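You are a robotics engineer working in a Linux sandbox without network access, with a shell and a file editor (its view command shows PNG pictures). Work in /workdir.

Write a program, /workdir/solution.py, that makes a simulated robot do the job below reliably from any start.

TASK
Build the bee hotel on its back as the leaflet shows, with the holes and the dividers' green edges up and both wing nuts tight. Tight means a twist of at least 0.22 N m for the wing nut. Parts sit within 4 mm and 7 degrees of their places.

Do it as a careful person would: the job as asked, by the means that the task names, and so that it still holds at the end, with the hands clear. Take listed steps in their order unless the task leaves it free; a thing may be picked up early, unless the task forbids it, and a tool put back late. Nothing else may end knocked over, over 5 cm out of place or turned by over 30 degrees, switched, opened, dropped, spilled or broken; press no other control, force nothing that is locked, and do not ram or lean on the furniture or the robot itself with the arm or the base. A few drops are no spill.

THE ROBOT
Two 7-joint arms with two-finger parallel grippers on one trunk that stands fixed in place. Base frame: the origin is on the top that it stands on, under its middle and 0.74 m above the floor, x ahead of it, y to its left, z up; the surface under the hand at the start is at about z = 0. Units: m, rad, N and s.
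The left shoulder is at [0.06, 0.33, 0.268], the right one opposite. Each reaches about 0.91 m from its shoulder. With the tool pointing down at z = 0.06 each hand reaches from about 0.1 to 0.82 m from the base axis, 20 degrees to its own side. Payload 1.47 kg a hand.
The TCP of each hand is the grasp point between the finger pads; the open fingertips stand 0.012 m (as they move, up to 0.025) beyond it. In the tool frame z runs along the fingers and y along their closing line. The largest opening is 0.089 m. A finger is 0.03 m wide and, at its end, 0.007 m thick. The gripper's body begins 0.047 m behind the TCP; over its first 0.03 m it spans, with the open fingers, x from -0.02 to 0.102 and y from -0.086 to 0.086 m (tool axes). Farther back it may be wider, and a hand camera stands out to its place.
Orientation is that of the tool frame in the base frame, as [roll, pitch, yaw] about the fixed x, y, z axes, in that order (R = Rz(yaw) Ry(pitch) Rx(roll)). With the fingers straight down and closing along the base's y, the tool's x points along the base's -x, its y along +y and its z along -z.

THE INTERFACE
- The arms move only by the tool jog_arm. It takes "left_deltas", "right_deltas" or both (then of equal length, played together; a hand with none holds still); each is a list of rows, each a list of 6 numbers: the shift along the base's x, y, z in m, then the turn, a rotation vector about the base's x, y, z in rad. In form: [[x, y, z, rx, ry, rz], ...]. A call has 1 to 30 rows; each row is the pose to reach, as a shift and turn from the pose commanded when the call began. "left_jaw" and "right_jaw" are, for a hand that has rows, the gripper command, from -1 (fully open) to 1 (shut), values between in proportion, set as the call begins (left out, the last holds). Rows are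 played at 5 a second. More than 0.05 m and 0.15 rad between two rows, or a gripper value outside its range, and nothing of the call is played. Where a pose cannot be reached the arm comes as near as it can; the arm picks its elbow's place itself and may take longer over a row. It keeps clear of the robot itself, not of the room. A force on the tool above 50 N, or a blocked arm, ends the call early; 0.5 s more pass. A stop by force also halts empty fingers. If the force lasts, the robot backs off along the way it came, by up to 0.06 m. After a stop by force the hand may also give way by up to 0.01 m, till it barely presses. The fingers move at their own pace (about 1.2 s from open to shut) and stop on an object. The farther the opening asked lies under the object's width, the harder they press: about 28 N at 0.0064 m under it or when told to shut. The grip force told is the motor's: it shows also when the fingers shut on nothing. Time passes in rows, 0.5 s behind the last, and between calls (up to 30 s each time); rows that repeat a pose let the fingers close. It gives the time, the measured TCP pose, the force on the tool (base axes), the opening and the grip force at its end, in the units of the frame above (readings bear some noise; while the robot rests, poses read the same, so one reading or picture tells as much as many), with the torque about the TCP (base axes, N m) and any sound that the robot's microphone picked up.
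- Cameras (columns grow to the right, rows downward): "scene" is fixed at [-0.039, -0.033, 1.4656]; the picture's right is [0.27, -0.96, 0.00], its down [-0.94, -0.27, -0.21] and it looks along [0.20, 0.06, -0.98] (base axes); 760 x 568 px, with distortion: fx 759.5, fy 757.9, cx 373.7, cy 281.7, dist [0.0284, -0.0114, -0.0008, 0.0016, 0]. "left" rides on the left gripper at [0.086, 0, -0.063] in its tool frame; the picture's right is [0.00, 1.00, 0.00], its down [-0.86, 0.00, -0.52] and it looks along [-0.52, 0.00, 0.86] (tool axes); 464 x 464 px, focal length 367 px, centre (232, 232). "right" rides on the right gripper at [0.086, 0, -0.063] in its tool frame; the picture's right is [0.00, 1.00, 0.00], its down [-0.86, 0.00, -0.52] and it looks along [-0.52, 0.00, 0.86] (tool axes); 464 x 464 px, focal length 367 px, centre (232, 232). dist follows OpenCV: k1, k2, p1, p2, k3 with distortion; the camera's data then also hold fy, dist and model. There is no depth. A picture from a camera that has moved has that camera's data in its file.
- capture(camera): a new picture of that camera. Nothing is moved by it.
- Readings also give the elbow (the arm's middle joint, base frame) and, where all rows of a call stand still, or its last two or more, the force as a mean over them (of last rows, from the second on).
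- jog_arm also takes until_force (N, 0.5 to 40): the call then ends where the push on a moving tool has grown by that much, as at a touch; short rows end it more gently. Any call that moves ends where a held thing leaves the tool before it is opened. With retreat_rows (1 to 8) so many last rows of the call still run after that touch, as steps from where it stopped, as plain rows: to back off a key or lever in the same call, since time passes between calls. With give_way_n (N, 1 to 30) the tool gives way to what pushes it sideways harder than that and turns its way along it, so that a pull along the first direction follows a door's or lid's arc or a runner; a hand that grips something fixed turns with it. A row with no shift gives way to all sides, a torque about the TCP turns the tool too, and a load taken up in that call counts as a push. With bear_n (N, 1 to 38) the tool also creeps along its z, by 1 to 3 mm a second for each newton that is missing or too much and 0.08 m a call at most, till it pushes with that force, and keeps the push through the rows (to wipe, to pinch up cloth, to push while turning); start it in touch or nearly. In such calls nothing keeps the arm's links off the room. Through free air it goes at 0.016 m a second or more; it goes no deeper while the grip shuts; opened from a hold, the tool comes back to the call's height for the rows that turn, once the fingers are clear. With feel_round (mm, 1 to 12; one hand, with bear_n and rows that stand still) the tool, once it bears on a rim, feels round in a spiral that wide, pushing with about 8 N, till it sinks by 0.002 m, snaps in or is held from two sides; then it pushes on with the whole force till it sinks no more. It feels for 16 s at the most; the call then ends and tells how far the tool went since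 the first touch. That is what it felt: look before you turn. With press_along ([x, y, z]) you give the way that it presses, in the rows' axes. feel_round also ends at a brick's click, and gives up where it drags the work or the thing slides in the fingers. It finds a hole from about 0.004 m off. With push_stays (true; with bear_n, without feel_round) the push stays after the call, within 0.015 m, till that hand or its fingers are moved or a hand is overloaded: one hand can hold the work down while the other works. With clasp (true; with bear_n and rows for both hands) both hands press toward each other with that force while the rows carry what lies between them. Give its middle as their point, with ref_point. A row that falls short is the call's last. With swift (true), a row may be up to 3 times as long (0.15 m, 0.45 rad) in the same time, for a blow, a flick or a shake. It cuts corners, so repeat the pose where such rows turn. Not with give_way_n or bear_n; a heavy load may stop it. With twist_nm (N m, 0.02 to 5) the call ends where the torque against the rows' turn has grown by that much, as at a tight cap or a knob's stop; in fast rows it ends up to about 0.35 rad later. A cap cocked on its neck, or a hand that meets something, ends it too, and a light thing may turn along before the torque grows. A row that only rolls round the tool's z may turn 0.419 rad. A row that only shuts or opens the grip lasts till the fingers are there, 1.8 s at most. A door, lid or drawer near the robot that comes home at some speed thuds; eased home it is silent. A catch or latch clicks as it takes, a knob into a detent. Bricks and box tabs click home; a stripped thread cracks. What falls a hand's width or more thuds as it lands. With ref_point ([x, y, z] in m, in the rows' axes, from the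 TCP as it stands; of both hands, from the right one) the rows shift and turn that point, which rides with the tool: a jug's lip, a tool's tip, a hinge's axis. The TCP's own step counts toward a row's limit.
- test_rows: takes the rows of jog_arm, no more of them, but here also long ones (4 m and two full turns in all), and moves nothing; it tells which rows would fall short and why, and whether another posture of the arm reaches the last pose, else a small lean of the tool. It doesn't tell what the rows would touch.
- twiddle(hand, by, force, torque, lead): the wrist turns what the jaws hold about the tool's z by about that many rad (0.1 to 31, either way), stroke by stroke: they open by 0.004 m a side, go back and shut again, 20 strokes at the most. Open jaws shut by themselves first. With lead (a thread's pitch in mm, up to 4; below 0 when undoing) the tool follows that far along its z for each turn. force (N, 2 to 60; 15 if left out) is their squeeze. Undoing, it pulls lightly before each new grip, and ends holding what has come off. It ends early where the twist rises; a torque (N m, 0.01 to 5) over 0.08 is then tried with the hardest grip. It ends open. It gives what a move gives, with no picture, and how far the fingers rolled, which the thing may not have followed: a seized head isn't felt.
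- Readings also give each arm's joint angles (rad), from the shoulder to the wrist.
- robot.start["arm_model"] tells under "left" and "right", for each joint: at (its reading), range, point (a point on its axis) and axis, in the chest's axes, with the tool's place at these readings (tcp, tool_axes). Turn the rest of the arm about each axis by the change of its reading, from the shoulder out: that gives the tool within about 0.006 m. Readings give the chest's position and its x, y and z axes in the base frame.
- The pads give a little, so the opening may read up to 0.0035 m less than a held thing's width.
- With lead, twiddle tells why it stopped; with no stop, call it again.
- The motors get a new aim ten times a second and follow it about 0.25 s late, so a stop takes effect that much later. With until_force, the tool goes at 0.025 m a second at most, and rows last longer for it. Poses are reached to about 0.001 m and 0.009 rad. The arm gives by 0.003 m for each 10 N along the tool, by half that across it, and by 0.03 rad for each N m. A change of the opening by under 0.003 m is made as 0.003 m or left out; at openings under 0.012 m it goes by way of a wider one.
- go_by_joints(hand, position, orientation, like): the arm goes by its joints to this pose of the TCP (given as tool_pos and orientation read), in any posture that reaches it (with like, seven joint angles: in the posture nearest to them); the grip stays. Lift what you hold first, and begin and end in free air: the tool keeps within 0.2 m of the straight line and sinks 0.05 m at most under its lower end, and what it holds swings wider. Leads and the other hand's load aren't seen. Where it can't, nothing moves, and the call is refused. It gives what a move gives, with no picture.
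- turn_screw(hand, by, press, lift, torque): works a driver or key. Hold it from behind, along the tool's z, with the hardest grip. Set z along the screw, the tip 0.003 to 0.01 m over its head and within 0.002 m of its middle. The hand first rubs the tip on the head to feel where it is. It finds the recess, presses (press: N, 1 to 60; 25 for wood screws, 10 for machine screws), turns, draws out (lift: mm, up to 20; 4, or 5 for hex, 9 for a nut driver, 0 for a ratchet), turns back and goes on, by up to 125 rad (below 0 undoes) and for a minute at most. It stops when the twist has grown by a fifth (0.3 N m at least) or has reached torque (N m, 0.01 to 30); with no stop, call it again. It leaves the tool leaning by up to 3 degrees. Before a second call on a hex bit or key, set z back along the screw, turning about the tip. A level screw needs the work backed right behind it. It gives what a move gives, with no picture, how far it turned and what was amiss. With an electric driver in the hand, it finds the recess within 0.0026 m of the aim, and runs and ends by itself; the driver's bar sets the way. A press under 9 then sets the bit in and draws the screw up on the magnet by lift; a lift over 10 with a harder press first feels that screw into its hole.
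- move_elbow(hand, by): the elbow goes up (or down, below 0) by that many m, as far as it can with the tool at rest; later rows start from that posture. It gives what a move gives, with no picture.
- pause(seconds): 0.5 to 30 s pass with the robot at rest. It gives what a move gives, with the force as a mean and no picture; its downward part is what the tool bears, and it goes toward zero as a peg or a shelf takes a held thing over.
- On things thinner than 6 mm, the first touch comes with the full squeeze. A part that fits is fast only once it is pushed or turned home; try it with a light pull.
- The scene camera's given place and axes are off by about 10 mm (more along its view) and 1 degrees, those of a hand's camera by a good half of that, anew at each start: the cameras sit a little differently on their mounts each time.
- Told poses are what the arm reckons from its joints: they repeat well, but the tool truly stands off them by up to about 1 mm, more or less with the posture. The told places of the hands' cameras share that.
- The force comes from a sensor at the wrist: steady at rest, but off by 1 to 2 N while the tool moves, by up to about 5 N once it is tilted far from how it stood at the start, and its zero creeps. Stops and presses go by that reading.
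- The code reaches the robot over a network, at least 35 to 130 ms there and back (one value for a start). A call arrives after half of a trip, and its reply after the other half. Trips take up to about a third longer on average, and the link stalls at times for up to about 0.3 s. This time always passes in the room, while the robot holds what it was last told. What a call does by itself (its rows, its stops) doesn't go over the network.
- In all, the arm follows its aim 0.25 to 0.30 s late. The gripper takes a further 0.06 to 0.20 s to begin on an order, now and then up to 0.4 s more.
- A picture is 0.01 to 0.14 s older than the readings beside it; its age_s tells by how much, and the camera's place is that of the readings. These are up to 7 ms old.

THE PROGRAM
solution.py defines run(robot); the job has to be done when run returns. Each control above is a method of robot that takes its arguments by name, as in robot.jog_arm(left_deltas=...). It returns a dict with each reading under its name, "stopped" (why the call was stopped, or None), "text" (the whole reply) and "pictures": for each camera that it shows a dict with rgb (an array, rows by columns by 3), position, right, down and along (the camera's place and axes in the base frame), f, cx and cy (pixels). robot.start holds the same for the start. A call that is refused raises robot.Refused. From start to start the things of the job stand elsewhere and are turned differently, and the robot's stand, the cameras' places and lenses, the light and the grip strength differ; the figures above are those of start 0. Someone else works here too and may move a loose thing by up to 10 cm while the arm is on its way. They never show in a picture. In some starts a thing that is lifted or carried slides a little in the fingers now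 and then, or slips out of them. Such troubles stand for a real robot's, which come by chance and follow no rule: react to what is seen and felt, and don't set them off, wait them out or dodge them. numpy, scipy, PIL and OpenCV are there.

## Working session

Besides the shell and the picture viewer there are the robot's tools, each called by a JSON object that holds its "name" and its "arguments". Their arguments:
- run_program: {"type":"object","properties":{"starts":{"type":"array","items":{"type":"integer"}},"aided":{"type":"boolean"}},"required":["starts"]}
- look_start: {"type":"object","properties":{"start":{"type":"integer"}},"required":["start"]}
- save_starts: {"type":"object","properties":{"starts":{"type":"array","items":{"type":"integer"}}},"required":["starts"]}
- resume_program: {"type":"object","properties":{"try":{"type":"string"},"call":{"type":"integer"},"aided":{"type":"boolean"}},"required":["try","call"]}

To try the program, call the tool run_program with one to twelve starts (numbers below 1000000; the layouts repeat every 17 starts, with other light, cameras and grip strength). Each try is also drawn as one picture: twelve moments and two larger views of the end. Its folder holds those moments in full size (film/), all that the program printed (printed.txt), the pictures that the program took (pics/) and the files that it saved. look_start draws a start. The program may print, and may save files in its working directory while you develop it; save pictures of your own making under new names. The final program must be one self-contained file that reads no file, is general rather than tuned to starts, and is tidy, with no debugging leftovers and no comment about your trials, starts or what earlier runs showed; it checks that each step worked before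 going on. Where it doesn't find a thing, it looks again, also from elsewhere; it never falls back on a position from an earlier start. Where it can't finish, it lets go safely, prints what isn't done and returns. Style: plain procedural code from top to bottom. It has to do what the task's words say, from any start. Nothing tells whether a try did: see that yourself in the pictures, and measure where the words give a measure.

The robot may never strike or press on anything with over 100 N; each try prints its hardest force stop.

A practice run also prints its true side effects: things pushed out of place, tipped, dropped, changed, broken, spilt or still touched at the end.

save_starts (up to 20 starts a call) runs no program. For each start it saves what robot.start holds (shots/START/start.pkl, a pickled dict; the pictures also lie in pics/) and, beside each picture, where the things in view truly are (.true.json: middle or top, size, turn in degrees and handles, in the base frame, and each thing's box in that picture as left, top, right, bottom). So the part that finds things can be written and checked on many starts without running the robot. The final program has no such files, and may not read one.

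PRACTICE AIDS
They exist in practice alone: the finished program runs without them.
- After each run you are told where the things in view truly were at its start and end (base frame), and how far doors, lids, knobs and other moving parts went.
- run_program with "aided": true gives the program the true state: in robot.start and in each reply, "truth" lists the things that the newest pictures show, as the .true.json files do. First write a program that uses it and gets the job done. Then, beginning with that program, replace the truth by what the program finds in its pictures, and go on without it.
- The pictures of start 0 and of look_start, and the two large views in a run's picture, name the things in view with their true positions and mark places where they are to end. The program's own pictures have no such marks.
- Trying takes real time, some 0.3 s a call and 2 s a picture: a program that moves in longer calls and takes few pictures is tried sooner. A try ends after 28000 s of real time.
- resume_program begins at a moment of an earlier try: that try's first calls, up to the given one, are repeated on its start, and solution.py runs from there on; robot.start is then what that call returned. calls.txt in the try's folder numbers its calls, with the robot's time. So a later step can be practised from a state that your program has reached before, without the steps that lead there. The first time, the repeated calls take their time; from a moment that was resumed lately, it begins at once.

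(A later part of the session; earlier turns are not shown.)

```bash
cd /workdir; cat src/60_nuts.py src/90_run.py; cat dev/build.py dev/edit.py dev/sum.py dev/tools.py dev/layouts.py; ls runs dev
```

```text
# ---------------------------------------------------------------- the wing nuts

PITCH, NUT_SEAT, TIGHT = 1.25 * MM, 96 * MM, 0.32


def stand_nut_up(nut, stud):
    """Take a lying nut by its wing tips, tip it up at a free spot till it can only settle on its base, and let go."""
    hand = pick_up(nut, stud)
    measure_grip(look(hand))
    held, options, solids = state['held'], [], obstacles()
    for x in (0.36, 0.42, 0.48):
        for y in np.array([0.34, 0.4, 0.46]) * SIDE[hand]:
            heading = azimuth(hand, (x, y)) - SIDE[hand] * 1.4
            pose = tool_pose((0, 0, 0), heading, 1.22)
            base = apply(pose @ held['grip'] @ LAID_DOWN, np.c_[ring(8, 24), np.zeros(24)] * MM)
            pose = shifted(pose, (x - base[:, 0].mean(), y - base[:, 1].mean(), -base[:, 2].min()))
            stations = [tool_pose((x, y, 0.2), heading), shifted(pose, (0, 0, 0.08)), pose]
            room = clearance([p for a, b in zip(stations, stations[1:]) for p in line(a, b)], hand_points(0.07), solids)
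            if room > 5 * MM:
                cost = crowding(room - 0.05) + 3 * np.hypot(x - 0.45, abs(y) - 0.4)
                options.append((cost, hand, stations, flat(x, y, heading + PI / 2)))
    option = go_to_best(options)
    if option is None:
        raise Trouble('there is no free spot to stand a wing nut up')
    above, over, pose = option[2]
    log('stand at', option[3][:2, 3], option[0], state['reading'][hand + '_joint angles'])  #DEV
    stopped = play(hand, line(above, over) + line(over, shifted(pose, (0, 0, 0.008)), 0.015))
    log('   tilted', state['reading'][hand + '_joint angles'], state['reading'][hand + '_elbow'])  #DEV
    check_hold(hand)
    if stopped:
        raise Trouble('the hand cannot tip the wing nut up')
    descend(hand, shifted(pose, (0, 0, -MM)), [(0, MM)], 3)
    log('   set down', (measured(hand) - pose)[:3, 3] / MM, force(hand))  #DEV
    set_opening(hand, 0.06)
    state['held'] = None
    state['things'].append({'kind': 'standing nut', 'pose': option[3]})
    play(hand, line(state['aim'][hand], over, 0.02) + line(over, above))


def twist(hand, angle, step, **options):
    """Turn clockwise about the fingers' axis, sinking with the thread; a turn back keeps the height."""
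    start, count = state['aim'][hand], int(np.ceil(abs(angle) / step))
    turns = np.arange(1, count + 1) * angle / count
    return play(hand, [start @ rigid((0, 0, max(0, turn) * PITCH / (2 * PI)), (0, 0, turn)) for turn in turns], **options)


def torque(hand):
    return state['reading'][hand + '_moment'][2]


def start_nut(hand, stud):
    """Set the held nut on the stud and turn it till the thread has it. Returns the nut's pose."""
    for _ in range(5):
        options = []
        for turn in np.arange(12) * PI / 6:
            place = stud @ flat(0, 0, turn)
            pose = case_pose() @ place @ inverse(state['held']['grip'])
            facing_case = -np.sign(stud[0, 3]) * np.cos(yaw_of(pose) - yaw_of(case_pose()))
            cost = awkwardness(hand, pose) + awkwardness(hand, pose @ flat(0, 0, PI / 2)) - 1.5 * facing_case
            options.append((cost, hand, [shifted(pose, (0, 0, 0.04)), pose, pose @ flat(0, 0, PI / 2)], place))
        option = go_to_best(options)
        if option is None:
            raise Trouble('the stud cannot be reached')
        log('nut on', stud[0, 3], 'cost', option[0])  #DEV
        if not (aim_at(hand, option[3], 0.02) and aim_at(hand, option[3], 6 * MM)):
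            find_case_again(hand)
            continue
        above, free = state['aim'][hand], force(hand)
        descend(hand, shifted(above, (0, 0, -10 * MM)), [(0, 0.7 * MM)], 3)
        log('   touch', (measured(hand) - above)[:3, 3] / MM, force(hand) - free)  #DEV
        touch = shifted(above, (0, 0, measured(hand)[2, 3] - above[2, 3]))
        move(hand, shifted(touch, (0, 0, -0.7 * MM)))
        twist(hand, PI / 2, 0.12, twist_nm=0.12)
        log('   first turn', (measured(hand) - above)[:3, 3] / MM, force(hand) - free, torque(hand), opening(hand))  #DEV
        turned = state['aim'][hand]
        move(hand, shifted(turned, (0, 0, 2.5 * MM)), step=0.8 * MM, rest=2)
        pull = free[2] - force(hand)[2]
        log('   pull', (measured(hand) - above)[:3, 3] / MM, force(hand) - free, opening(hand))  #DEV
        if pull > 2:
            move(hand, shifted(turned, (0, 0, 0.7 * MM)))
            nut = state['aim'][hand] @ state['held']['grip']
            set_opening(hand, 0.05)
            state['held'] = None
            return flat(*nut[:2, 3], yaw_of(nut), nut[2, 3])
        move(hand, shifted(state['aim'][hand], (0, 0, 0.03)), step=0.01)
        check_hold(hand)
        slid = (touch @ state['held']['grip'])[2, 3] - STUD_TOP
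        state['held']['grip'] = shifted(state['held']['grip'], (0, 0, max(slid, -MM)))
    raise Trouble('the wing nut does not catch the thread')


def over_wings(nut, heading):
    return tool_pose(apply(nut, (0, 0, 13 * MM + fingertip(3 * MM))), heading)


def stroke_start(hand, nut):
    """The wrist's roll from which half a turn is free of the robot and of all else."""
    level, roll = over_wings(nut, yaw_of(state['aim'][hand])), present_roll(hand)
    solids, points = obstacles(things('case')[0]), hand_points(0.05)
    for first in PI / 2 + np.array([0, 0.4, -0.4, 0.8, -0.8, 1.1, -1.1]):
        rolls = np.r_[np.linspace(roll, first + 0.1, 8), np.linspace(first + 0.1, first - PI - 0.1, 14)]
        poses = [level @ flat(0, 0, roll - other) for other in rolls]
        if clearance(poses, points, solids) > 5 * MM and in_reach(hand, poses):
            return first
    raise Trouble('the hand has no room to turn the wing nut')


def wing_grip(hand, nut, first):
    """Turn the open fingers back to both sides of the wings, as near to the given roll as may be, and shut them."""
    heading, most = yaw_of(state['aim'][hand]), first + 0.08 - present_roll(hand)
    back = most - (heading + most - yaw_of(nut)) % PI
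    turns = np.linspace(0, back, int(abs(back) / 0.4) + 2)
    if play(hand, [over_wings(nut, heading + turn) for turn in turns]):
        raise Trouble('the hand cannot turn back over the wing nut')
    if not 1.5 * MM < set_opening(hand, 0) < 7 * MM:
        raise Trouble('the wings of the nut are not between the fingers')


def tighten(hand, slack):
    """Turn on in small steps till three readings in a row show the wanted twist. Returns their mean."""
    readings = []
    while len(readings) < 3 or (np.mean(readings[-3:]) <= TIGHT and len(readings) < 22):
        play(hand, [state['aim'][hand] @ flat(0, 0, 0.025)] * 2)
        readings.append(torque(hand) - slack)
    log('      proof', np.round(readings, 2).tolist())  #DEV
    return np.mean(readings[-3:])


def screw_down(hand, nut):
    """Turn the nut down in half turns till it takes the wanted twist. Returns its pose."""
    first = stroke_start(hand, nut)
    log('   strokes from', first)  #DEV
    for _ in range(24):
        slack = torque(hand)
        wing_grip(hand, nut, first)
        start, angle = state['aim'][hand], max(0.1, present_roll(hand) - first + PI)
        stopped = twist(hand, angle, 0.27, twist_nm=0.13)
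        log('   stroke', round(angle, 2), 'z', nut[2, 3] / MM, force(hand), torque(hand) - slack, opening(hand), state['reading'][hand + '_joint angles'][6], true_miss('standing nut', nut))  #DEV
        reached = tighten(hand, slack) if stopped or torque(hand) - slack > 0.12 else 0
        turn = (yaw_of(start) - yaw_of(measured(hand)) + 1) % (2 * PI) - 1
        nut = nut @ flat(0, 0, -turn, -turn * PITCH / (2 * PI))
        set_opening(hand, 0.05)
        if reached > TIGHT:
            return nut
    raise Trouble('the wing nut does not get tight')


def fit_nut(studs):
    """Fetch a wing nut, set it on one of the studs and screw it tight."""
    stud = studs[0]
    if not things('standing nut') and nearest(NUTS, stud)['kind'] == 'lying nut':
        stand_nut_up(nearest(['lying nut'], stud), stud)
    hand = pick_up(nearest(['standing nut'], stud), stud)
    stud = min(studs, key=lambda stud: abs(radius(hand, (case_pose() @ stud)[:3, 3]) - 0.45))
    nut = start_nut(hand, stud)
    nut = screw_down(hand, nut)
    look(hand)  #DEV
    log('tight at', nut[2, 3] / MM, true_miss('standing nut', nut))  #DEV
    move(hand, shifted(state['aim'][hand], (0, 0, 0.06)), width=FULL_OPENING)
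    measure_case(look(hand), reach=0.015)
    return stud


# ---------------------------------------------------------------- the job

def cell(x, y, yaw=0.0):
    return flat(x * MM, y * MM, yaw, FLOOR)


STEPS = [('long divider', [cell(0, 0)]),
         ('short divider', [cell(-28, 0, PI / 2), cell(28, 0, PI / 2)]),
         ('block', [cell(-56, 28), cell(56, -28)]),
         ('log', [cell(-56, -28), cell(56, 28)]),
         ('cane bundle', [cell(0, 28), cell(0, -28)]),
         ('guard', [flat(0, 0, 0, 76 * MM)]),
         ('standing nut', [flat(STUD_X, 0, 0, STUD_TOP), flat(-STUD_X, 0, 0, STUD_TOP)])]


def free_places(places):
    return [place for place in places if not any(np.allclose(place, taken) for _, taken in state['done'])]


def begin(robot):
    state.update(robot=robot, reading=robot.start, things=[], rack=[], done=[], held=None, cast={},
                 mount={hand: CAMERA for hand in HANDS})
    state['aim'] = {hand: measured(hand) for hand in HANDS}


def checkpoint():  #DEV
    pickle.dump({k: v for k, v in state.items() if k not in ('robot', 'reading')}, open('state%03d.pk' % state['calls'], 'wb'))  #DEV
    log('checkpoint', len(state['done']))  #DEV


def fit_next(name, places):
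    """Fit one part, starting over after each mishap."""
    state.update({'tried': [], 'misses': 0, 'last seen': None})
    for _ in range(8):
        try:
            state['done'].append((name, fit_nut(places) if name in NUTS else fit_part(name, places)))
            return
        except Trouble as trouble:
            log('TROUBLE', trouble)  #DEV
            checkpoint()  #DEV
            free_hands()
            reason = trouble
            if isinstance(trouble, Lost):
                break
    raise reason


def run(robot):
    begin(robot)
    try:
        if 'RESUME' in globals(): state.update(RESUME); globals().update(take_stock=lambda: None)  #DEV
        take_stock()
        checkpoint()  #DEV
        for name, places in STEPS:
            while free_places(places):
                fit_next(name, free_places(places))
                checkpoint()  #DEV
    except Trouble as trouble:
        print('Not finished:', trouble)
        return  #DEV
    except Exception:  #DEV
        print(traceback.format_exc())  #DEV
    for hand in HANDS:
        park(hand)
import sys,glob,re
final='--final' in sys.argv
parts=[a for a in sys.argv[1:] if not a.startswith('--')]
src=''.join(open(f).read() for f in sorted(glob.glob('/workdir/src/*.py')))
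import base64,zlib
for p in parts:
    if p.endswith('.pk'): src+="\nimport base64,zlib\nRESUME=pickle.loads(zlib.decompress(base64.b64decode(%r)))\n"%base64.b64encode(zlib.compress(open(p,'rb').read()))
    else: src+='\n\n'+open(p).read()
if final:
    src=''.join(l for l in src.splitlines(True) if '#DEV' not in l)
    src=src.replace('.Refused as e:','.Refused:')
    src=re.sub(r'\n{4,}','\n\n\n',src).rstrip()+'\n'
out='/workdir/dev/lib.py' if '--lib' in sys.argv else '/workdir/solution.py'
open(out,'w').write(src); compile(src,out,'exec')
def sub(p,*pairs):
    p='/workdir/'+p; s=open(p).read()
    for a,b in pairs:
        assert a in s,(p,a)
        s=s.replace(a,b)
    open(p,'w').write(s)
def between(p,a,b,new):
    p='/workdir/'+p; s=open(p).read(); i=s.index(a); j=s.index(b,i+1) if b else len(s)
    open(p,'w').write(s[:i]+new+s[j:])
import sys,re,glob
import numpy as np
for r in sorted(sum([glob.glob(f'/workdir/runs/{a}*') for a in sys.argv[1:]],[])):
    print('==',r.split('/')[-1]); last=''; tests=0
    try: L=open(r+'/log.txt').read().splitlines()
    except: continue
    for l in L:
        w=l.split()
        if len(w)<3: continue
        if w[2]=='pick': last=' '.join(w[3:6])
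        show=False
        if 'test:' in l: tests+=1
        m=re.search(r'in hand (\S+) \[(.*?)\] \[(.*?)\]',l)
        if m:
            s=float(m[1]); d=np.array(m[2].split(),float); a=np.array(m[3].split(),float)
            show= s<0.58 or abs(d).max()>1.6 or abs(a).max()>2.5
        m=re.search(r'near \S+ (\S+) \[(.*?)\]',l)
        if m: show= float(m[1])<0.5 or abs(np.array(m[2].split(),float)).max()>2
        m=re.search(r'   case (\S+) \[(.*?)\]',l)
        if m: show= float(m[1])<0.55 or abs(np.array(m[2].split(),float)).max()>3
        m=re.search(r'sits \D+ (\S+) \[(.*?)\]',l)
        if m: show= float(m[1])<0.65 or abs(np.array(m[2].split(),float)).max()>2.5
        m=re.search(r'short by (\S+) force',l)
        if m: show= float(m[1])>1.5
        m=re.search(r'TRUE \[(.*?)\]',l)
        if m and 'stroke' not in l and 'sits' not in l and abs(np.array(m[1].split(),float)).max()>2.2: show=True
        if re.search('TROUBLE|trouble|fell short|no route|refused|NOTE',l): show=True
        if 'stop:' in l and 'as was asked' not in l and 'torque grew' not in l: show=True
        if show: print('  ',last[:12],'|',re.sub(r'\s+',' ',l)[:170])
    print('   failed tests',tests,'; last:',L[-1][:80])
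# parametrised shapes for fitting the dimensions
from lib import *
import glob,pickle
def loadv(f):
    d=pickle.load(open(f,'rb')); v=make_view(d['P'],d['hand'],d['tool'],d['width']); v['truth']=d.get('truth'); v['file']=f; v['rgb']=d['P']['rgb']; return v
def truth(views,name):
    out=[]
    for v in views:
        for t in v['truth'] or []:
            if t['name']==name and not any(norm(np.subtract(k['centre'],t['centre']))<0.02 for k in out): out.append(t)
    return out
def case_truth(views):
    t=truth(views,'hotel case')[0]
    return flat(*t['centre'][:2],np.radians(t['yaw']))@rigid((0,-0.031,0))
def fixed_shape(fn,d,d0,spacing=3.0):
    solids,lines=fn(d); l0=np.array(fn(d0)[1],float); P=[];T=[]
    for (a,b),(a0,b0) in zip(np.array(lines,float),l0):
        n=max(1,int(norm(b0-a0)/spacing)); P.append(a+np.outer((np.arange(n)+.5)/n,b-a)); T.append(np.tile((b-a)/norm(b-a),(n,1)))
    return dict(solids=solids,points=np.vstack(P)*MM,tangents=np.vstack(T))
def draw(view,items,sc=2,blockers=()):
    im=cv2.resize(np.ascontiguousarray(view['rgb'][:,:,::-1]),None,fx=sc,fy=sc,interpolation=cv2.INTER_CUBIC)
    for shape,pose in items:
        pts=apply(pose,shape['points']); k=in_sight(view,pts,placed(shape['solids'],pose)+list(blockers))
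        for u in project(view,pts[k]): cv2.circle(im,tuple(np.round(((u+.5)*sc-.5)*16).astype(int)),14,(255,0,255),-1,cv2.LINE_AA,4)
    return im

import os
def runviews(r,pat='*'): return [loadv(f) for f in sorted(glob.glob(r+f'/v*_{pat}.pkl'))]
RUNS=sorted(glob.glob('/workdir/runs/00[67]_*'))
def setup(r):
    f=r+'/mount.pk'
    state['mount']={h:CAMERA for h in HANDS}
    if not os.path.exists(f):
        cs={}
        for h in HANDS:
            vs=runviews(r,h+'_calib'); cs[h]=calibrate_camera(vs,case_truth(vs))
        pickle.dump((state['mount'],cs),open(f,'wb'))
    state['mount'],cs=pickle.load(open(f,'rb')); return cs
def ortho(v,pose,ur,vr,s=6,grid=10,gamma=1):
    u=np.arange(ur[0]*s,ur[1]*s)/s; w=np.arange(vr[1]*s,vr[0]*s,-1)/s
    X=np.stack(np.broadcast_arrays(u[None,:],w[:,None],0.),-1)*MM
    uv=project(v,apply(pose,X)).astype(np.float32)
    im=cv2.remap(np.ascontiguousarray(v['rgb'][:,:,::-1]),uv[...,0],uv[...,1],cv2.INTER_CUBIC)
    ov=im.copy()
    for g in range(int(np.ceil(ur[0]/grid))*grid,ur[1],grid):
        x=int((g-ur[0])*s); cv2.line(ov,(x,0),(x,im.shape[0]),(255,0,255),1)
        for i in (im,ov): cv2.putText(i,str(g),(x+1,12),0,0.4,(0,255,255),1)
    for g in range(int(np.ceil(vr[0]/grid))*grid,vr[1],grid):
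        y=int((vr[1]-g)*s); cv2.line(ov,(0,y),(im.shape[1],y),(255,0,255),1)
        for i in (im,ov): cv2.putText(i,str(g),(1,y-1),0,0.4,(0,255,255),1)
    return cv2.addWeighted(im,0.65,ov,0.35,0)
def tile(ims,cols,name='/workdir/tmp/a.png'):
    h=max(i.shape[0] for i in ims);w=max(i.shape[1] for i in ims)
    ims=[cv2.copyMakeBorder(i,0,h-i.shape[0],0,w-i.shape[1],0) for i in ims]
    while len(ims)%cols: ims.append(ims[0]*0)
    cv2.imwrite(name,np.vstack([np.hstack(ims[i:i+cols]) for i in range(0,len(ims),cols)]))
def tpose(t,z=0): return flat(*t['centre'][:2],np.radians(t['yaw']),z)
def central(v,name):
    ts=truth([v],name); return min(ts,key=lambda t:norm(project(v,np.array(t['centre']))-232))
state['mount']={h:CAMERA for h in HANDS}
def loads(run,n):
    f=glob.glob(f'/workdir/runs/{run}*/v{int(n):03d}_*.pkl')[0]; d=pickle.load(open(f,'rb'))
    state.update(mount=d['mount'],cast=d['cast'],things=d['things'],held=d['held'],offline=True,truth=d.get('truth'),done=d.get('done',[]),rack=[])
    v=loadv(f); return v
def show(run,ns,cols=3,sc=1.1,name='/workdir/tmp/a.png'):
    ims=[]
    for n in ns:
        v=loads(run,n); items=[(KINDS[t['kind']]['shape'],t['pose']) for t in state['things'] if KINDS[t['kind']]['shape']]
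        if state['held']: items.append((KINDS[state['held']['kind']]['shape'],v['tool']@state['held']['grip']))
        im=np.ascontiguousarray(draw(v,items,sc)[::-1,::-1]); cv2.putText(im,str(n),(5,20),0,0.6,(0,255,255),2); ims.append(im)
    tile(ims,cols,name)
if __name__=='__main__':
    import sys
    show(sys.argv[1],sys.argv[4:],int(sys.argv[2]),float(sys.argv[3]))
import json,glob,numpy as np
def layout(s):
    out=[]
    for f in sorted(glob.glob(f'/workdir/shots/{s}/pics/*.true.json'),key=lambda f:'scene' not in f):
        d=json.load(open(f)); d=d if isinstance(d,list) else d.get('things',d)
        for t in d:
            if not any(k['name']==t['name'] and np.linalg.norm(np.subtract(k['centre'],t['centre']))<0.01 for k in out): out.append(t)
    return out
if __name__=='__main__':
  for s in range(17):
    L=layout(s); txt=[]
    for t in L:
        c=np.array(t['centre'][:2]); r=min(np.linalg.norm(c-(0.06,y)) for y in (0.33,-0.33))
        if 'case' in t['name'] or r<0.215 or np.linalg.norm(c)<0.19: txt.append('%s(%.2f,%.2f|%d r%.2f)'%(t['name'].split()[-1],*c,t['yaw'],r))
    print(s,len(L),' '.join(txt))
dev:
base.py
build.py
casedims.pkl
casedims2.pkl
collect.py
dims.py
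dims2.py
dims3.py
dims4.py
edit.py
layouts.py
leaf.py
lib.py
ortho.py
sfm.py
sheet.py
sum.py
tools.py
x.py
x1.py

runs:
002_start1
003_start2
004_start2
005_start13
006_start0
007_start1
007_start2
007_start3
007_start4
007_start5
007_start6
007_start7
007_start8
008_start0
009_start0
010_start0
011_start0
012_start0
013_start0
014_start0
015_start0
016_start0
017_start0
018_start1
018_start2
018_start3
018_start4
019_start1
019_start5
019_start6
019_start7
019_start8
020_start1
020_start6
020_start7
020_start8
```

```bash
cd /workdir; python3 dev/layouts.py; ls shots; ls runs/020_start1 | head -30; python3 dev/sum.py 020_start1 | grep -v 'no route\|straighten' | head -30
```

```text
0 13 case(0.41,0.05|-87 r0.45) divider(0.24,0.35|-90 r0.18) log(0.25,-0.28|-4 r0.20)
1 14 case(0.35,0.01|-101 r0.44) divider(0.27,0.30|-90 r0.21) divider(0.19,0.30|-90 r0.14) divider(0.23,0.30|-90 r0.17) log(0.17,-0.22|126 r0.16) log(0.19,-0.38|-101 r0.14) nut(0.08,0.19|-145 r0.14) nut(0.16,0.02|-158 r0.33)
2 14 case(0.36,-0.08|-92 r0.39) block(0.14,-0.43|-59 r0.13) log(0.16,-0.05|64 r0.30) bundle(0.20,-0.21|39 r0.18) nut(0.27,-0.35|-96 r0.21)
3 14 case(0.40,0.07|-82 r0.43) divider(0.24,0.35|-90 r0.18) block(0.14,-0.20|11 r0.15)
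4 14 case(0.39,0.11|158 r0.39) divider(0.24,0.35|-90 r0.18) log(0.17,-0.29|-24 r0.11) nut(0.26,-0.27|48 r0.21) nut(0.16,0.04|-101 r0.31)
5 14 case(0.28,0.13|-171 r0.30) divider(0.24,0.35|-90 r0.18) block(0.12,-0.10|147 r0.24) nut(0.23,-0.36|43 r0.18)
6 14 case(0.22,0.06|-13 r0.31) divider(0.24,0.35|-90 r0.18) bundle(0.23,-0.27|-102 r0.18) nut(0.13,-0.12|-38 r0.22)
7 13 case(0.24,0.04|115 r0.34) divider(0.24,0.30|-90 r0.18)
8 14 case(0.33,0.15|-72 r0.32) divider(0.19,0.40|-90 r0.15) divider(0.23,0.40|-90 r0.18) bundle(0.19,-0.16|-120 r0.21) nut(0.11,0.18|88 r0.16) nut(0.09,0.10|135 r0.23)
9 14 case(0.42,0.01|-93 r0.48) divider(0.24,0.25|-90 r0.20) log(0.10,-0.05|161 r0.28)
10 14 case(0.39,0.02|-87 r0.45) divider(0.24,0.25|-90 r0.20) block(0.21,-0.34|-161 r0.15)
11 14 case(0.38,0.12|-89 r0.39) divider(0.24,0.35|-90 r0.18) log(0.15,-0.11|17 r0.23) nut(0.19,0.17|-36 r0.21)
12 14 case(0.41,0.11|-77 r0.41) divider(0.24,0.35|-90 r0.18) block(0.21,0.20|104 r0.20) nut(0.13,-0.04|-19 r0.30) nut(0.17,-0.22|-123 r0.16)
13 14 case(0.35,0.06|-89 r0.40) divider(0.24,0.30|-90 r0.18) log(0.12,-0.16|-58 r0.18) bundle(0.26,-0.38|-38 r0.21) nut(0.16,-0.02|41 r0.32)
14 13 case(0.38,-0.10|75 r0.39) bundle(0.20,-0.23|99 r0.17)
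15 14 case(0.31,0.04|-176 r0.38) divider(0.27,0.30|-90 r0.21) divider(0.19,0.30|-90 r0.14) divider(0.23,0.30|-90 r0.17) block(0.23,-0.35|57 r0.17) log(0.14,-0.16|180 r0.19) nut(0.11,0.09|160 r0.25)
16 14 case(0.23,-0.04|-58 r0.33) divider(0.24,0.25|-90 r0.20) block(0.17,-0.26|50 r0.13)
0
1
10
11
12
13
14
15
16
2
3
4
5
6
7
8
9
calls.txt
film
film.png
log.txt
pics
printed.txt
solution.py
state062.pk
state084.pk
state120.pk
state145.pk
state151.pk
state176.pk
state179.pk
state204.pk
state226.pk
state248.pk
state270.pk
state292.pk
state317.pk
state448.pk
state460.pk
state471.pk
state482.pk
state493.pk
state504.pk
state515.pk
state526.pk
state537.pk
v005_right.pkl
== 020_start1
   long divider | 65 109s NOTE not recognised, share there 0.7967
   short divide | 108 171s down: short by 31.2806 force [0.6 0.5 0. ]
   block right  | 151 235s near 0.032 0.0569 [-3.2129 3.4583] -0.0819 TRUE [ 0.8 60.4 0.5] yaw 7.1 tilt 0
   block right  | 151 235s TROUBLE the block is not between the fingers
   block right  | 179 270s NOTE not recognised, share there 0.0361
   block right  | 179 270s TROUBLE the block is not where it was
   standing nut | 460 681s TROUBLE the lying nut cannot be reached
   standing nut | 471 693s TROUBLE the lying nut cannot be reached
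   standing nut | 482 705s TROUBLE the lying nut cannot be reached
   standing nut | 493 716s TROUBLE the lying nut cannot be reached
   standing nut | 504 727s TROUBLE the lying nut cannot be reached
   standing nut | 515 741s TROUBLE the lying nut cannot be reached
   standing nut | 526 754s TROUBLE the lying nut cannot be reached
   standing nut | 537 766s TROUBLE the lying nut cannot be reached
   failed tests 43 ; last: 537 766s checkpoint 11
```

{"name": "look_start", "arguments": {"start": 1}}

```text
time: 0.0
left_tool_pos: [0.3688, 0.1312, 0.3055]
left_orientation: [-3.141, -0.002, -3.14]
left_contact_force: [0.0, 0.0, 0.0]
left_moment: [0.0, 0.0, 0.0]
left_width: 0.0887
left_grasp_force: 0.1
left_joint angles: [1.066, -0.419, -0.408, 2.189, -0.166, 1.344, -2.412]
left_elbow: [0.0421, 0.406, 0.555]
right_tool_pos: [0.4136, -0.2085, 0.2905]
right_orientation: [3.141, 0.002, -3.142]
right_contact_force: [0.0, 0.0, 0.0]
right_moment: [0.0, 0.0, 0.0]
right_width: 0.0887
right_grasp_force: 0.0
right_joint angles: [1.382, -0.583, -0.833, 2.196, -0.428, 1.382, -2.416]
right_elbow: [0.073, -0.467, 0.5319]
chest position: [-0.0002, -0.0, 0.268]
chest axes: [[1.0, 0.0004, 0.0], [-0.0004, 1.0, 0.0], [0.0, 0.0, 1.0]]
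pictures: runs/021_start1/pics/000_scene.png, runs/021_start1/pics/000_right.png, runs/021_start1/pics/000_left.png
```

View /workdir/runs/021_start1/pics/000_scene.png

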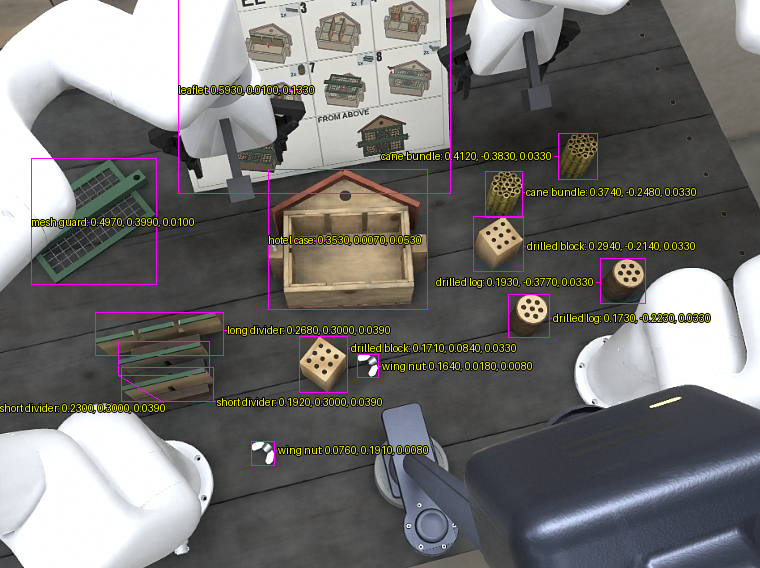

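```bash
cd /workdir; sed -n '/448 /,$p' runs/020_start1/log.txt | head -50 | cut -c1-220; grep -n -i "lying\|stand at\|tilted\|set down" runs/020_start*/log.txt runs/019*/log.txt runs/018*/log.txt| grep -v "seen\|TROUBLE" | cut -c1-200 | head -40
```

```text
448 665s    case 0.8642 [-0.9493 -0.3535] -0.7948 TRUE [-0.2 -0.7  0.5] yaw -0.0 tilt 0
448 665s checkpoint 11
449 665s    test: [0.0726 0.1957 0.0271] (row 11: the arm would meet the other arm; short by 0.034 m and 0.0 rad; another posture of the arm reaches the last pose)
449 665s    no route right [0.07   0.1983 0.1101]
453 673s    test: [0.0726 0.1957 0.0271] (row 28: the arm would meet the robot's body; short by 0.02 m and 0.0 rad; another posture of the arm reaches the last pose)
453 673s    no route left [0.07   0.1983 0.1101]
453 673s    NOTE straighten right True [0.485, -0.803, -1.077, 1.92, -0.691, 1.655, 0.599]
455 675s    test: [0.0726 0.1957 0.0271] (row 18: the arm would meet the other arm; short by 0.022 m and 0.087 rad; another posture of the arm reaches the last pose)
455 675s    NOTE straighten right True [0.264, -0.623, 0.012, 2.217, 0.003, 1.55, 0.272]
455 675s    no route right [0.07   0.1983 0.1101]
457 679s    NOTE straighten left True [0.541, -0.883, -1.068, 1.916, -0.75, 1.707, 0.656]
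459 681s    test: [0.0726 0.1957 0.0271] (row 28: joint 2, 4 at its end (1 is at the shoulder); short by 0.019 m and 0.0 rad; another posture of the arm reaches the last p
459 681s    NOTE straighten left True [0.267, -0.625, 0.009, 2.217, 0.005, 1.553, 0.276]
460 681s    test: [0.07   0.1983 0.0251] (row 20: the arm would meet the robot's body; short by 0.01 m and 0.105 rad; no clear posture reaches the last pose from here; it 
460 681s TROUBLE the lying nut cannot be reached
460 681s checkpoint 11
463 684s    test: [0.0726 0.1957 0.0271] (row 24: the arm would meet the other arm; short by 0.012 m and 0.0 rad; no clear posture reaches the last pose from here; it does
463 684s    no route right [0.07   0.1983 0.1101]
464 684s    test: [0.0726 0.1957 0.0271] (row 28: joint 2, 4 at its end (1 is at the shoulder); short by 0.019 m and 0.0 rad; another posture of the arm reaches the last p
464 684s    no route left [0.07   0.1983 0.1101]
464 684s    NOTE straighten right True [-0.22, -0.307, -0.749, 1.97, -0.213, 1.403, 0.192]
466 687s    test: [0.0726 0.1957 0.0271] (row 16: the arm would meet the other arm; short by 0.015 m and 0.07 rad; no clear posture reaches the last pose from here; it doe
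466 687s    NOTE straighten right True [0.255, -0.625, 0.012, 2.217, 0.009, 1.55, 0.265]
466 687s    no route right [0.07   0.1983 0.1101]
468 690s    NOTE straighten left True [-0.213, -0.312, -0.756, 1.972, -0.215, 1.403, 0.195]
470 693s    test: [0.0726 0.1957 0.0271] (row 28: joint 2, 4 at its end (1 is at the shoulder); short by 0.02 m and 0.0 rad; another posture of the arm reaches the last po
470 693s    NOTE straighten left True [0.26, -0.621, 0.009, 2.213, 0.007, 1.553, 0.267]
471 693s    test: [0.07   0.1983 0.0251] (row 20: the arm would meet the robot's body; short by 0.005 m and 0.052 rad; no clear posture reaches the last pose from here; it
471 693s TROUBLE the lying nut cannot be reached
471 693s checkpoint 11
474 697s    test: [0.0726 0.1957 0.0271] (row 24: the arm would meet the other arm; short by 0.011 m and 0.0 rad; no clear posture reaches the last pose from here; it does
474 697s    no route right [0.07   0.1983 0.1101]
475 697s    test: [0.0726 0.1957 0.0271] (row 28: joint 2, 4 at its end (1 is at the shoulder); short by 0.019 m and 0.0 rad; another posture of the arm reaches the last p
475 697s    no route left [0.07   0.1983 0.1101]
475 697s    NOTE straighten right True [-0.222, -0.302, -0.752, 1.967, -0.206, 1.403, 0.182]
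477 699s    test: [0.0726 0.1957 0.0271] (row 16: the arm would meet the other arm; short by 0.015 m and 0.07 rad; no clear posture reaches the last pose from here; it doe
477 699s    NOTE straighten right True [0.255, -0.623, 0.016, 2.215, 0.009, 1.552, 0.265]
477 699s    no route right [0.07   0.1983 0.1101]
479 703s    NOTE straighten left True [-0.213, -0.312, -0.752, 1.972, -0.216, 1.403, 0.192]
481 705s    test: [0.0726 0.1957 0.0271] (row 28: joint 2, 4 at its end (1 is at the shoulder); short by 0.019 m and 0.0 rad; another posture of the arm reaches the last p
481 705s    NOTE straighten left True [0.26, -0.621, 0.017, 2.213, 0.005, 1.552, 0.276]
482 705s    test: [0.07   0.1983 0.0251] (row 23: the arm would meet the robot's body; short by 0.02 m and 0.209 rad; no clear posture reaches the last pose from here; it 
482 705s TROUBLE the lying nut cannot be reached
482 705s checkpoint 11
485 708s    test: [0.0726 0.1957 0.0271] (row 24: the arm would meet the other arm; short by 0.013 m and 0.0 rad; no clear posture reaches the last pose from here; it does
485 708s    no route right [0.07   0.1983 0.1101]
486 708s    test: [0.0726 0.1957 0.0271] (row 28: joint 2, 4 at its end (1 is at the shoulder); short by 0.019 m and 0.0 rad; another posture of the arm reaches the last p
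486 708s    no route left [0.07   0.1983 0.1101]
486 708s    NOTE straighten right True [-0.195, -0.312, -0.766, 1.969, -0.22, 1.408, 0.199]
488 711s    test: [0.0726 0.1957 0.0271] (row 16: the arm would meet the other arm; short by 0.017 m and 0.07 rad; no clear posture reaches the last pose from here; it doe
runs/020_start1/log.txt:46:62 78s stock [('case', [0.323, 0.013]), ('leaflet', [0.493, 0.014]), ('guard', [0.498, 0.398]), ('long divider', [0.268, 0.299]), ('block', [0.294, -0.213]), ('log', [0.194,
runs/020_start1/log.txt:218:323 472s pick lying nut right cost 0.4438 at [0.1637 0.0179] lean 0.0
runs/020_start1/log.txt:224:335 486s stand at [ 0.48 -0.4 ] 0.09 [0.546, -0.154, -0.691, 2.257, -0.112, 1.002, -1.311]
runs/020_start1/log.txt:225:336 490s    tilted [-0.026, 0.801, -0.726, 2.101, 1.414, 1.778, -2.876] [0.2968, -0.3711, 0.444]
runs/020_start1/log.txt:227:337 492s    set down [-0.5978 -0.1705 -0.2117] [ 1.8 -0.3  0.2]
runs/020_start6/log.txt:52:62 85s stock [('case', [0.212, 0.03]), ('leaflet', [0.558, 0.141]), ('long divider', [0.319, 0.349]), ('guard', [0.573, 0.468]), ('block', [0.368, -0.219]), ('log', [0.408, 
runs/020_start6/log.txt:214:307 456s pick lying nut left cost 0.0522 at [ 0.1262 -0.1208] lean 0.0
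runs/020_start6/log.txt:220:319 472s stand at [0.48 0.46] 0.2012 [-1.731, 1.03, 1.833, 2.119, -0.984, 1.492, -0.661]
runs/020_start6/log.txt:221:320 475s    tilted [-2.091, 1.761, 1.255, 2.133, -0.648, 0.981, -1.529] [-0.0379, 0.602, 0.1969]
runs/020_start6/log.txt:222:321 478s    set down [-0.0229  0.4661 -0.9357] [0.6 0.8 0.2]
runs/020_start6/log.txt:259:433 669s pick lying nut right cost 1.1591 at [ 0.5152 -0.2252] lean 0.0
runs/020_start6/log.txt:265:445 683s stand at [ 0.48 -0.4 ] 0.09 [0.316, -0.122, -0.466, 2.243, -0.068, 1.012, -1.349]
runs/020_start6/log.txt:266:446 686s    tilted [-0.136, 0.744, -0.604, 2.096, 1.344, 1.693, -2.864] [0.2841, -0.391, 0.4541]
runs/020_start6/log.txt:267:447 689s    set down [-0.0018 -0.5454 -0.6337] [0.3 0.3 0.6]
runs/020_start7/log.txt:52:62 86s stock [('case', [0.269, 0.057]), ('leaflet', [0.557, 0.014]), ('guard', [0.441, 0.354]), ('long divider', [0.318, 0.299]), ('block', [0.322, -0.368]), ('block', [0.41
runs/020_start7/log.txt:245:377 591s pick lying nut right cost 0.4195 at [ 0.4667 -0.0438] lean 0.0
runs/020_start7/log.txt:252:389 606s stand at [ 0.48 -0.4 ] 0.09 [-0.22, -0.108, 0.052, 2.246, 0.007, 1.012, -1.401]
runs/020_start7/log.txt:253:390 610s    tilted [-0.576, 0.635, -0.122, 2.112, 1.159, 1.438, -2.787] [0.2379, -0.453, 0.473]
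runs/020_start7/log.txt:254:391 612s    set down [-0.7398 -0.0142 -1.243 ] [-0.6 -0.1  0. ]
runs/020_start7/log.txt:293:502 797s pick lying nut right cost 0.2091 at [ 0.2802 -0.2767] lean 0.0
runs/020_start7/log.txt:299:514 811s stand at [ 0.48 -0.4 ] 0.09 [0.269, -0.124, -0.419, 2.25, -0.068, 1.004, -1.351]
runs/020_start7/log.txt:300:515 814s    tilted [-0.164, 0.73, -0.571, 2.101, 1.335, 1.674, -2.862] [0.2811, -0.3951, 0.4572]
runs/020_start7/log.txt:301:516 817s    set down [-0.655   0.4242 -0.6242] [-0.5 -0.1  0.2]
runs/020_start8/log.txt:45:62 81s stock [('case', [0.302, 0.142]), ('leaflet', [0.488, 0.094]), ('long divider', [0.27, 0.4]), ('guard', [0.508, 0.515]), ('block', [0.349, -0.297]), ('cane bundle', [0
runs/020_start8/log.txt:244:361 534s pick lying nut left cost 0.7947 at [0.0903 0.1035] lean 0.0
runs/020_start8/log.txt:259:375 553s stand at [0.48 0.4 ] 0.09 [0.391, -0.134, -0.538, 2.251, -0.086, 1.004, -1.332]
runs/020_start8/log.txt:260:376 556s    tilted [-0.103, 0.759, -0.641, 2.098, 1.365, 1.716, -2.862] [0.2881, 0.385, 0.452]
runs/020_start8/log.txt:261:377 559s    set down [ 0.0606 -0.1284 -0.1419] [-0.5 -0.3  2.1]
runs/019_start1/log.txt:47:60 76s stock [('leaflet', [0.496, 0.013]), ('case', [0.322, 0.013]), ('guard', [0.497, 0.398]), ('long divider', [0.268, 0.299]), ('block', [0.294, -0.213]), ('log', [0.173,
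runs/019_start5/log.txt:55:60 80s stock [('leaflet', [0.573, 0.114]), ('case', [0.274, 0.156]), ('long divider', [0.319, 0.348]), ('guard', [0.563, 0.465]), ('log', [0.316, -0.265]), ('lying nut', [0.
runs/019_start5/log.txt:222:337 493s pick lying nut right cost 2.8156 at [ 0.4051 -0.2995] lean 0.0
runs/019_start5/log.txt:228:350 512s stand at [ 0.48 -0.4 ] 0.09 [0.171, -0.124, -0.328, 2.255, -0.045, 1.0, -1.368]
runs/019_start5/log.txt:229:351 516s    tilted [-0.182, 0.719, -0.553, 2.105, 1.332, 1.658, -2.854] [0.2781, -0.3981, 0.4589]
runs/019_start5/log.txt:230:352 518s    set down [ 0.19   -0.1876 -0.3893] [0.2 0.3 1. ]
runs/019_start5/log.txt:284:495 737s pick lying nut right cost 1.3456 at [ 0.2325 -0.3614] lean 0.15
runs/019_start5/log.txt:291:507 751s stand at [ 0.48 -0.4 ] 0.09 [0.075, -0.115, -0.232, 2.248, -0.033, 1.009, -1.377]
runs/019_start5/log.txt:292:508 755s    tilted [-0.337, 0.677, -0.393, 2.098, 1.251, 1.578, -2.834] [0.262, -0.422, 0.466]
runs/019_start5/log.txt:293:509 757s    set down [-0.4498 -0.3589 -0.5033] [ 0.2 -0.2  1.5]
runs/019_start6/log.txt:56:94 121s stock [('leaflet', [0.556, 0.139]), ('case', [0.212, 0.03]), ('long divider', [0.318, 0.35]), ('guard', [0.573, 0.469]), ('block', [0.367, -0.219]), ('log', [0.252, 
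runs/019_start7/log.txt:52:60 83s stock [('leaflet', [0.558, 0.013]), ('case', [0.268, 0.057]), ('guard', [0.441, 0.354]), ('long divider', [0.318, 0.3]), ('block', [0.321, -0.368]), ('block', [0.411,
```

```bash
cd /workdir; python3 dev/build.py --lib; for r in 018_start2 018_start3 019_start5 020_start1 020_start6 020_start7 020_start8; do echo == $r; awk '/pick guard/{f=1} f{print} /sits guard/{if(f)exit}' runs/$r/log.txt | grep -v "seen\|near\|width [0-9.]* force\|stop:\|test" | sed 's/  */ /g' | cut -c1-150 | head -22; done
```

```text
== 018_start2
283 406s pick guard left cost 0.5646 at [0.4337 0.2639] lean 0.0
294 420s put guard cost 0.0338 [0. 0.]
295 420s in hand 0.6898 [-0. 0.2 0.5] [-0.2 0.7 -0.1] width 0.02 TRUE [ 0.3 -0.4 1.2] yaw -0.2 tilt 0
295 420s case 0.7344 [-0.1977 -0.4262] -0.0838 TRUE [ 0.7 -0.2 0.5] yaw -0.1 tilt 0
297 422s in hand 0.7322 [-0. -0. 0.1] [-0. 0.2 -0. ] width 0.02 TRUE [ 0.6 -1. 2. ] yaw -0.1 tilt 1
297 422s case 0.6549 [-0.5603 -0.0612] 0.1329 TRUE [ 0.8 -0.8 0.5] yaw -0.2 tilt 0
299 428s down: short by -0.3042 force [-0.1 0.2 1.4]
304 433s case 0.7921 [ 0.3835 -0.409 ] -0.0118 TRUE [ 1.2 -0.5 0.5] yaw -0.2 tilt 0
304 433s sits guard 0.7532 [0.8594 0.1993] -0.143 TRUE [1. 0.4 0. ] yaw -0.0 tilt 0
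== 018_start3
289 429s pick guard left cost 0.5262 at [0.4345 0.5168] lean 0.0
300 446s put guard cost 0.0456 [0. 0.]
301 446s in hand 0.6438 [ 0.2 -0. 0.8] [-0.4 0.1 0.2] width 0.02 TRUE [ 0.1 -0.5 -0.4] yaw -0.3 tilt 0
301 446s case 0.6577 [0.1627 0.8857] 0.0501 TRUE [ 0.3 -0.1 0.5] yaw -0.3 tilt 0
303 448s in hand 0.6165 [0.1 0.1 0.1] [-0.1 1.1 0. ] width 0.02 TRUE [-0.1 -0.2 0.1] yaw -0.3 tilt 0
303 448s case 0.7041 [0.1447 0.4101] -0.0417 TRUE [-0.1 0. 0.5] yaw -0.3 tilt 0
305 454s down: short by 0.5911 force [-1.2 1.3 3.3]
310 459s case 0.7902 [-0.0541 -0.1885] -0.0084 TRUE [ 0.1 -0. 0.5] yaw -0.3 tilt 0
310 459s sits guard 0.807 [0.4868 0.5688] 0.0969 TRUE [ 0.1 -0.2 0. ] yaw -0.4 tilt 0
== 019_start5
301 444s pick guard left cost 0.4077 at [0.563 0.4649] lean 0.0
312 458s put guard cost 0.0604 [0. 0.]
313 458s in hand 0.7109 [-0.6 0.1 0.1] [-0.1 -0.1 -0.1] width 0.0199 TRUE [-0.2 0.7 -0.2] yaw -0.4 tilt 0
313 458s case 0.8115 [-0.4906 0.539 ] -0.0173 TRUE [-0.4 0.7 0.5] yaw -0.0 tilt 0
315 460s in hand 0.6905 [-0. -0. 0.1] [0. 0.3 0. ] width 0.0199 TRUE [0.2 0.6 0.5] yaw 0.2 tilt 0
315 460s case 0.7688 [-0.0284 0.0192] -0.0128 TRUE [-0.5 0.7 0.5] yaw 0.0 tilt 0
317 466s down: short by 4.1516 force [-0.7 0.7 1.1]
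320 468s put guard cost 0.0599 [0. 0.]
321 468s in hand 0.6054 [-0.2 -0.3 -0.9] [-0.6 -1.6 0.2] width 0.0199 TRUE [ 0.9 0.6 -1.6] yaw -0.3 tilt 1
321 468s case 0.757 [-0.0668 -0.3057] -0.0287 TRUE [-0.5 0.4 0.5] yaw 0.0 tilt 0
323 470s in hand 0.697 [0.2 0.2 0.7] [-0.5 2.4 -0.2] width 0.0199 TRUE [ 0.4 -0. 0.3] yaw -0.3 tilt 2
323 470s case 0.6963 [0.1403 0.1231] 0.0539 TRUE [-0.4 0.5 0.5] yaw -0.0 tilt 0
325 472s in hand 0.6805 [ 0. -0. 0.1] [-0.1 0.2 0. ] width 0.0199 TRUE [-0.2 0.3 0.7] yaw -0.1 tilt 0
325 472s case 0.7135 [ 0.0168 -0.0546] 0.0121 TRUE [-0.4 0.5 0.5] yaw -0.0 tilt 0
327 478s down: short by -0.2736 force [-0.5 0. -0.4]
332 483s case 0.823 [0.2657 0.236 ] -0.0417 TRUE [-0.1 0.8 0.5] yaw 0.0 tilt 0
332 483s sits guard 0.8168 [-0.5886 0.4971] -0.0582 TRUE [0.1 0.5 0. ] yaw 0.1 tilt 0
== 020_start1
297 432s pick guard left cost 0.5463 at [0.4976 0.3981] lean 0.0
308 446s put guard cost 0.0703 [0. 0.] 0 0
309 446s in hand 0.7771 [0.7 0.1 0. ] [ 0. -0.6 0. ] width 0.02 TRUE [ 0.1 -0.2 -0.6] yaw 0.0 tilt 0
309 446s case 0.7971 [ 0.084 -0.5294] 0.0705 TRUE [ 0.4 -0.3 0.5] yaw -0.1 tilt 0
311 448s in hand 0.6862 [-0.1 0.2 0.6] [0. 0. 0.] width 0.02 TRUE [ 0.7 -0.1 -0.8] yaw 0.0 tilt 1
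311 448s case 0.8193 [-0.0724 0.4738] -0.1279 TRUE [-0.1 -0.2 0.5] yaw 0.0 tilt 0
313 454s down: short by 0.9069 force [0.8 0.3 1. ]
317 458s case 0.8854 [ 0.2197 -0.3188] 0.1757 TRUE [ 0.3 -0.1 0.5] yaw -0.1 tilt 0
317 458s sits guard 0.8183 [1.0969 0.972 ] -0.0549 TRUE [-0. 0.3 0. ] yaw -0.1 tilt 0
== 020_start6
265 402s pick guard left cost 0.4014 at [0.573 0.4684] lean 0.0
269 405s TROUBLE the guard is not between the fingers
269 405s checkpoint 9
274 412s pick guard left cost 0.5014 at [0.5722 0.4687] lean 0.0
277 414s pick guard left cost 0.6641 at [0.6294 0.4797] lean 0.0
288 430s put guard cost 0.0671 [0. 0.] 0 0
289 430s in hand 0.6778 [ 0.5 0.1 -0.2] [ 0. -0. 0.] width 0.02 TRUE [0.6 0.4 0. ] yaw 0.1 tilt 0
289 430s case 0.7043 [-0.0335 -0.1831] -0.108 TRUE [ 0.5 -0.2 0.5] yaw 0.1 tilt 0
291 432s in hand 0.6765 [-0. -0. 0.1] [-0. -0. -0.] width 0.02 TRUE [ 0.4 -0.1 -0.5] yaw 0.0 tilt 0
291 432s case 0.5234 [-1.0482 1.0208] -0.7807 TRUE [ 0.8 -1.3 0.5] yaw 0.9 tilt 0
293 437s down: short by 12.9332 force [ 0.5 0.6 -0.8]
296 440s put guard cost 0.0649 [0. 0.] 0 0
297 440s in hand 0.6985 [0.3 0. 0.1] [-0. -3.1 -0. ] width 0.02 TRUE [-0.3 0.3 0.7] yaw -0.1 tilt 4
297 440s case 0.7519 [ 0.8996 -0.8125] 0.7458 TRUE [ 0.6 -0.4 0.5] yaw 0.1 tilt 0
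299 442s in hand 0.6846 [ 0. -0. 0.] [ 0. -0. 0.] width 0.02 TRUE [0.4 0.5 1.1] yaw 0.2 tilt 1
299 442s case 0.647 [ 0.1638 -0.0882] 0.017 TRUE [ 0.4 -0.3 0.5] yaw 0.1 tilt 0
301 448s down: short by 0.1487 force [-0.5 0.9 3.4]
305 452s case 0.7965 [0.1442 0.1197] 0.0281 TRUE [ 0.3 -0.3 0.5] yaw 0.1 tilt 0
305 452s sits guard 0.7237 [ 0.6197 -0.2598] 0.1054 TRUE [-0.2 0.2 0. ] yaw -0.0 tilt 0
== 020_start7
265 424s pick guard left cost 0.6203 at [0.4408 0.3542] lean 0.0
276 441s put guard cost 0.0037 [0. 0.] 0 0
277 441s in hand 0.7027 [-0.6 -0.2 -0.6] [-0. -0. -0.] width 0.0199 TRUE [-0.1 1.1 0.1] yaw 0.2 tilt 0
277 441s case 0.6742 [-0.2513 0.0435] -0.4169 TRUE [0.4 0.1 0.5] yaw 0.8 tilt 0
279 443s in hand 0.7052 [ 0. 0. -0.] [0. 0. 0.] width 0.0199 TRUE [-0.6 0.5 -0.7] yaw -0.3 tilt 0
279 443s case 0.649 [-0.0697 -4.0057] 0.33 TRUE [-3.3 -1.3 0.5] yaw 0.4 tilt 0
281 446s down: short by 23.5435 force [-0.4 -0.4 -0.4]
284 449s put guard cost 0.0041 [0. 0.] 0 0
285 449s in hand 0.6427 [-0.8 -0. 0.1] [ 0. 0. -0.] width 0.0199 TRUE [-0.5 0.2 0.1] yaw 0.3 tilt 0
285 449s case 0.7199 [-0.1041 3.9991] -0.0127 TRUE [0.2 0.5 0.5] yaw 0.4 tilt 0
287 450s in hand 0.6695 [ 0. -0. 0.] [-0. -0. -0.] width 0.0199 TRUE [-0.1 -0. -0.6] yaw -0.2 tilt 0
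287 450s case 0.3744 [ 5.7532 -5.3886] -0.199 TRUE [-2.1 -7.1 0.5] yaw 0.6 tilt 0
296 462s TROUBLE the case is not where it was
296 462s checkpoint 9
301 476s NOTE put back [-0.3309 0.3743 0.183 ]
309 490s pick guard left cost 0.2334 at [0.4407 0.3548] lean 0.0
320 505s put guard cost 0.0037 [0. 0.] 0 0
321 505s in hand 0.7419 [-0.1 -0.1 -0.8] [-0. 0. 0.1] width 0.0199 TRUE [ 0.1 0.2 -1.1] yaw 0.5 tilt 0
321 505s case 0.6672 [-0.1941 0.1794] -0.0174 TRUE [0.3 0.7 0.5] yaw 0.5 tilt 0
323 507s in hand 0.7214 [ 0. 0. -0.1] [-0. -0. -0.] width 0.0199 TRUE [-0.1 0.2 -1.1] yaw 0.5 tilt 0
323 507s case 0.4655 [ 4.8868 -3.9818] -0.068 TRUE [-1.1 -5.5 0.5] yaw 0.5 tilt 0
332 518s TROUBLE the case is not where it was
== 020_start8
336 497s pick guard left cost 0.4007 at [0.5078 0.5154] lean 0.0
347 511s put guard cost 0.0314 [0. 0.] 0 0
348 511s in hand 0.5926 [-0.2 0. 0.9] [0. 0. 0.] width 0.0199 TRUE [-0.4 0.2 0.4] yaw 0.4 tilt 0
348 511s case 0.6557 [0.0377 1.0444] 0.0773 TRUE [-0.6 0.7 0.5] yaw 0.4 tilt 0
350 513s in hand 0.6051 [-0.1 0.1 0.1] [-0. -0. -0.] width 0.0199 TRUE [-0.1 -0.2 0.2] yaw 0.3 tilt 0
350 513s case 0.5552 [-0.3708 -0.0498] 0.0899 TRUE [-0.5 0.4 0.5] yaw 0.3 tilt 0
352 519s down: short by 0.043 force [ 0.1 0.1 -0.5]
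356 523s case 0.7825 [ 0.1951 -0.3699] -0.1275 TRUE [-0.2 0.7 0.5] yaw 0.4 tilt 0
356 523s sits guard 0.7682 [0.9719 0.1177] 0.132 TRUE [-0. -0. 0.] yaw 0.3 tilt 0
```

```bash
cd /workdir/dev; python3 tools.py 020_start7 3 1.2 277 279 287
```

```text
(no output)
```

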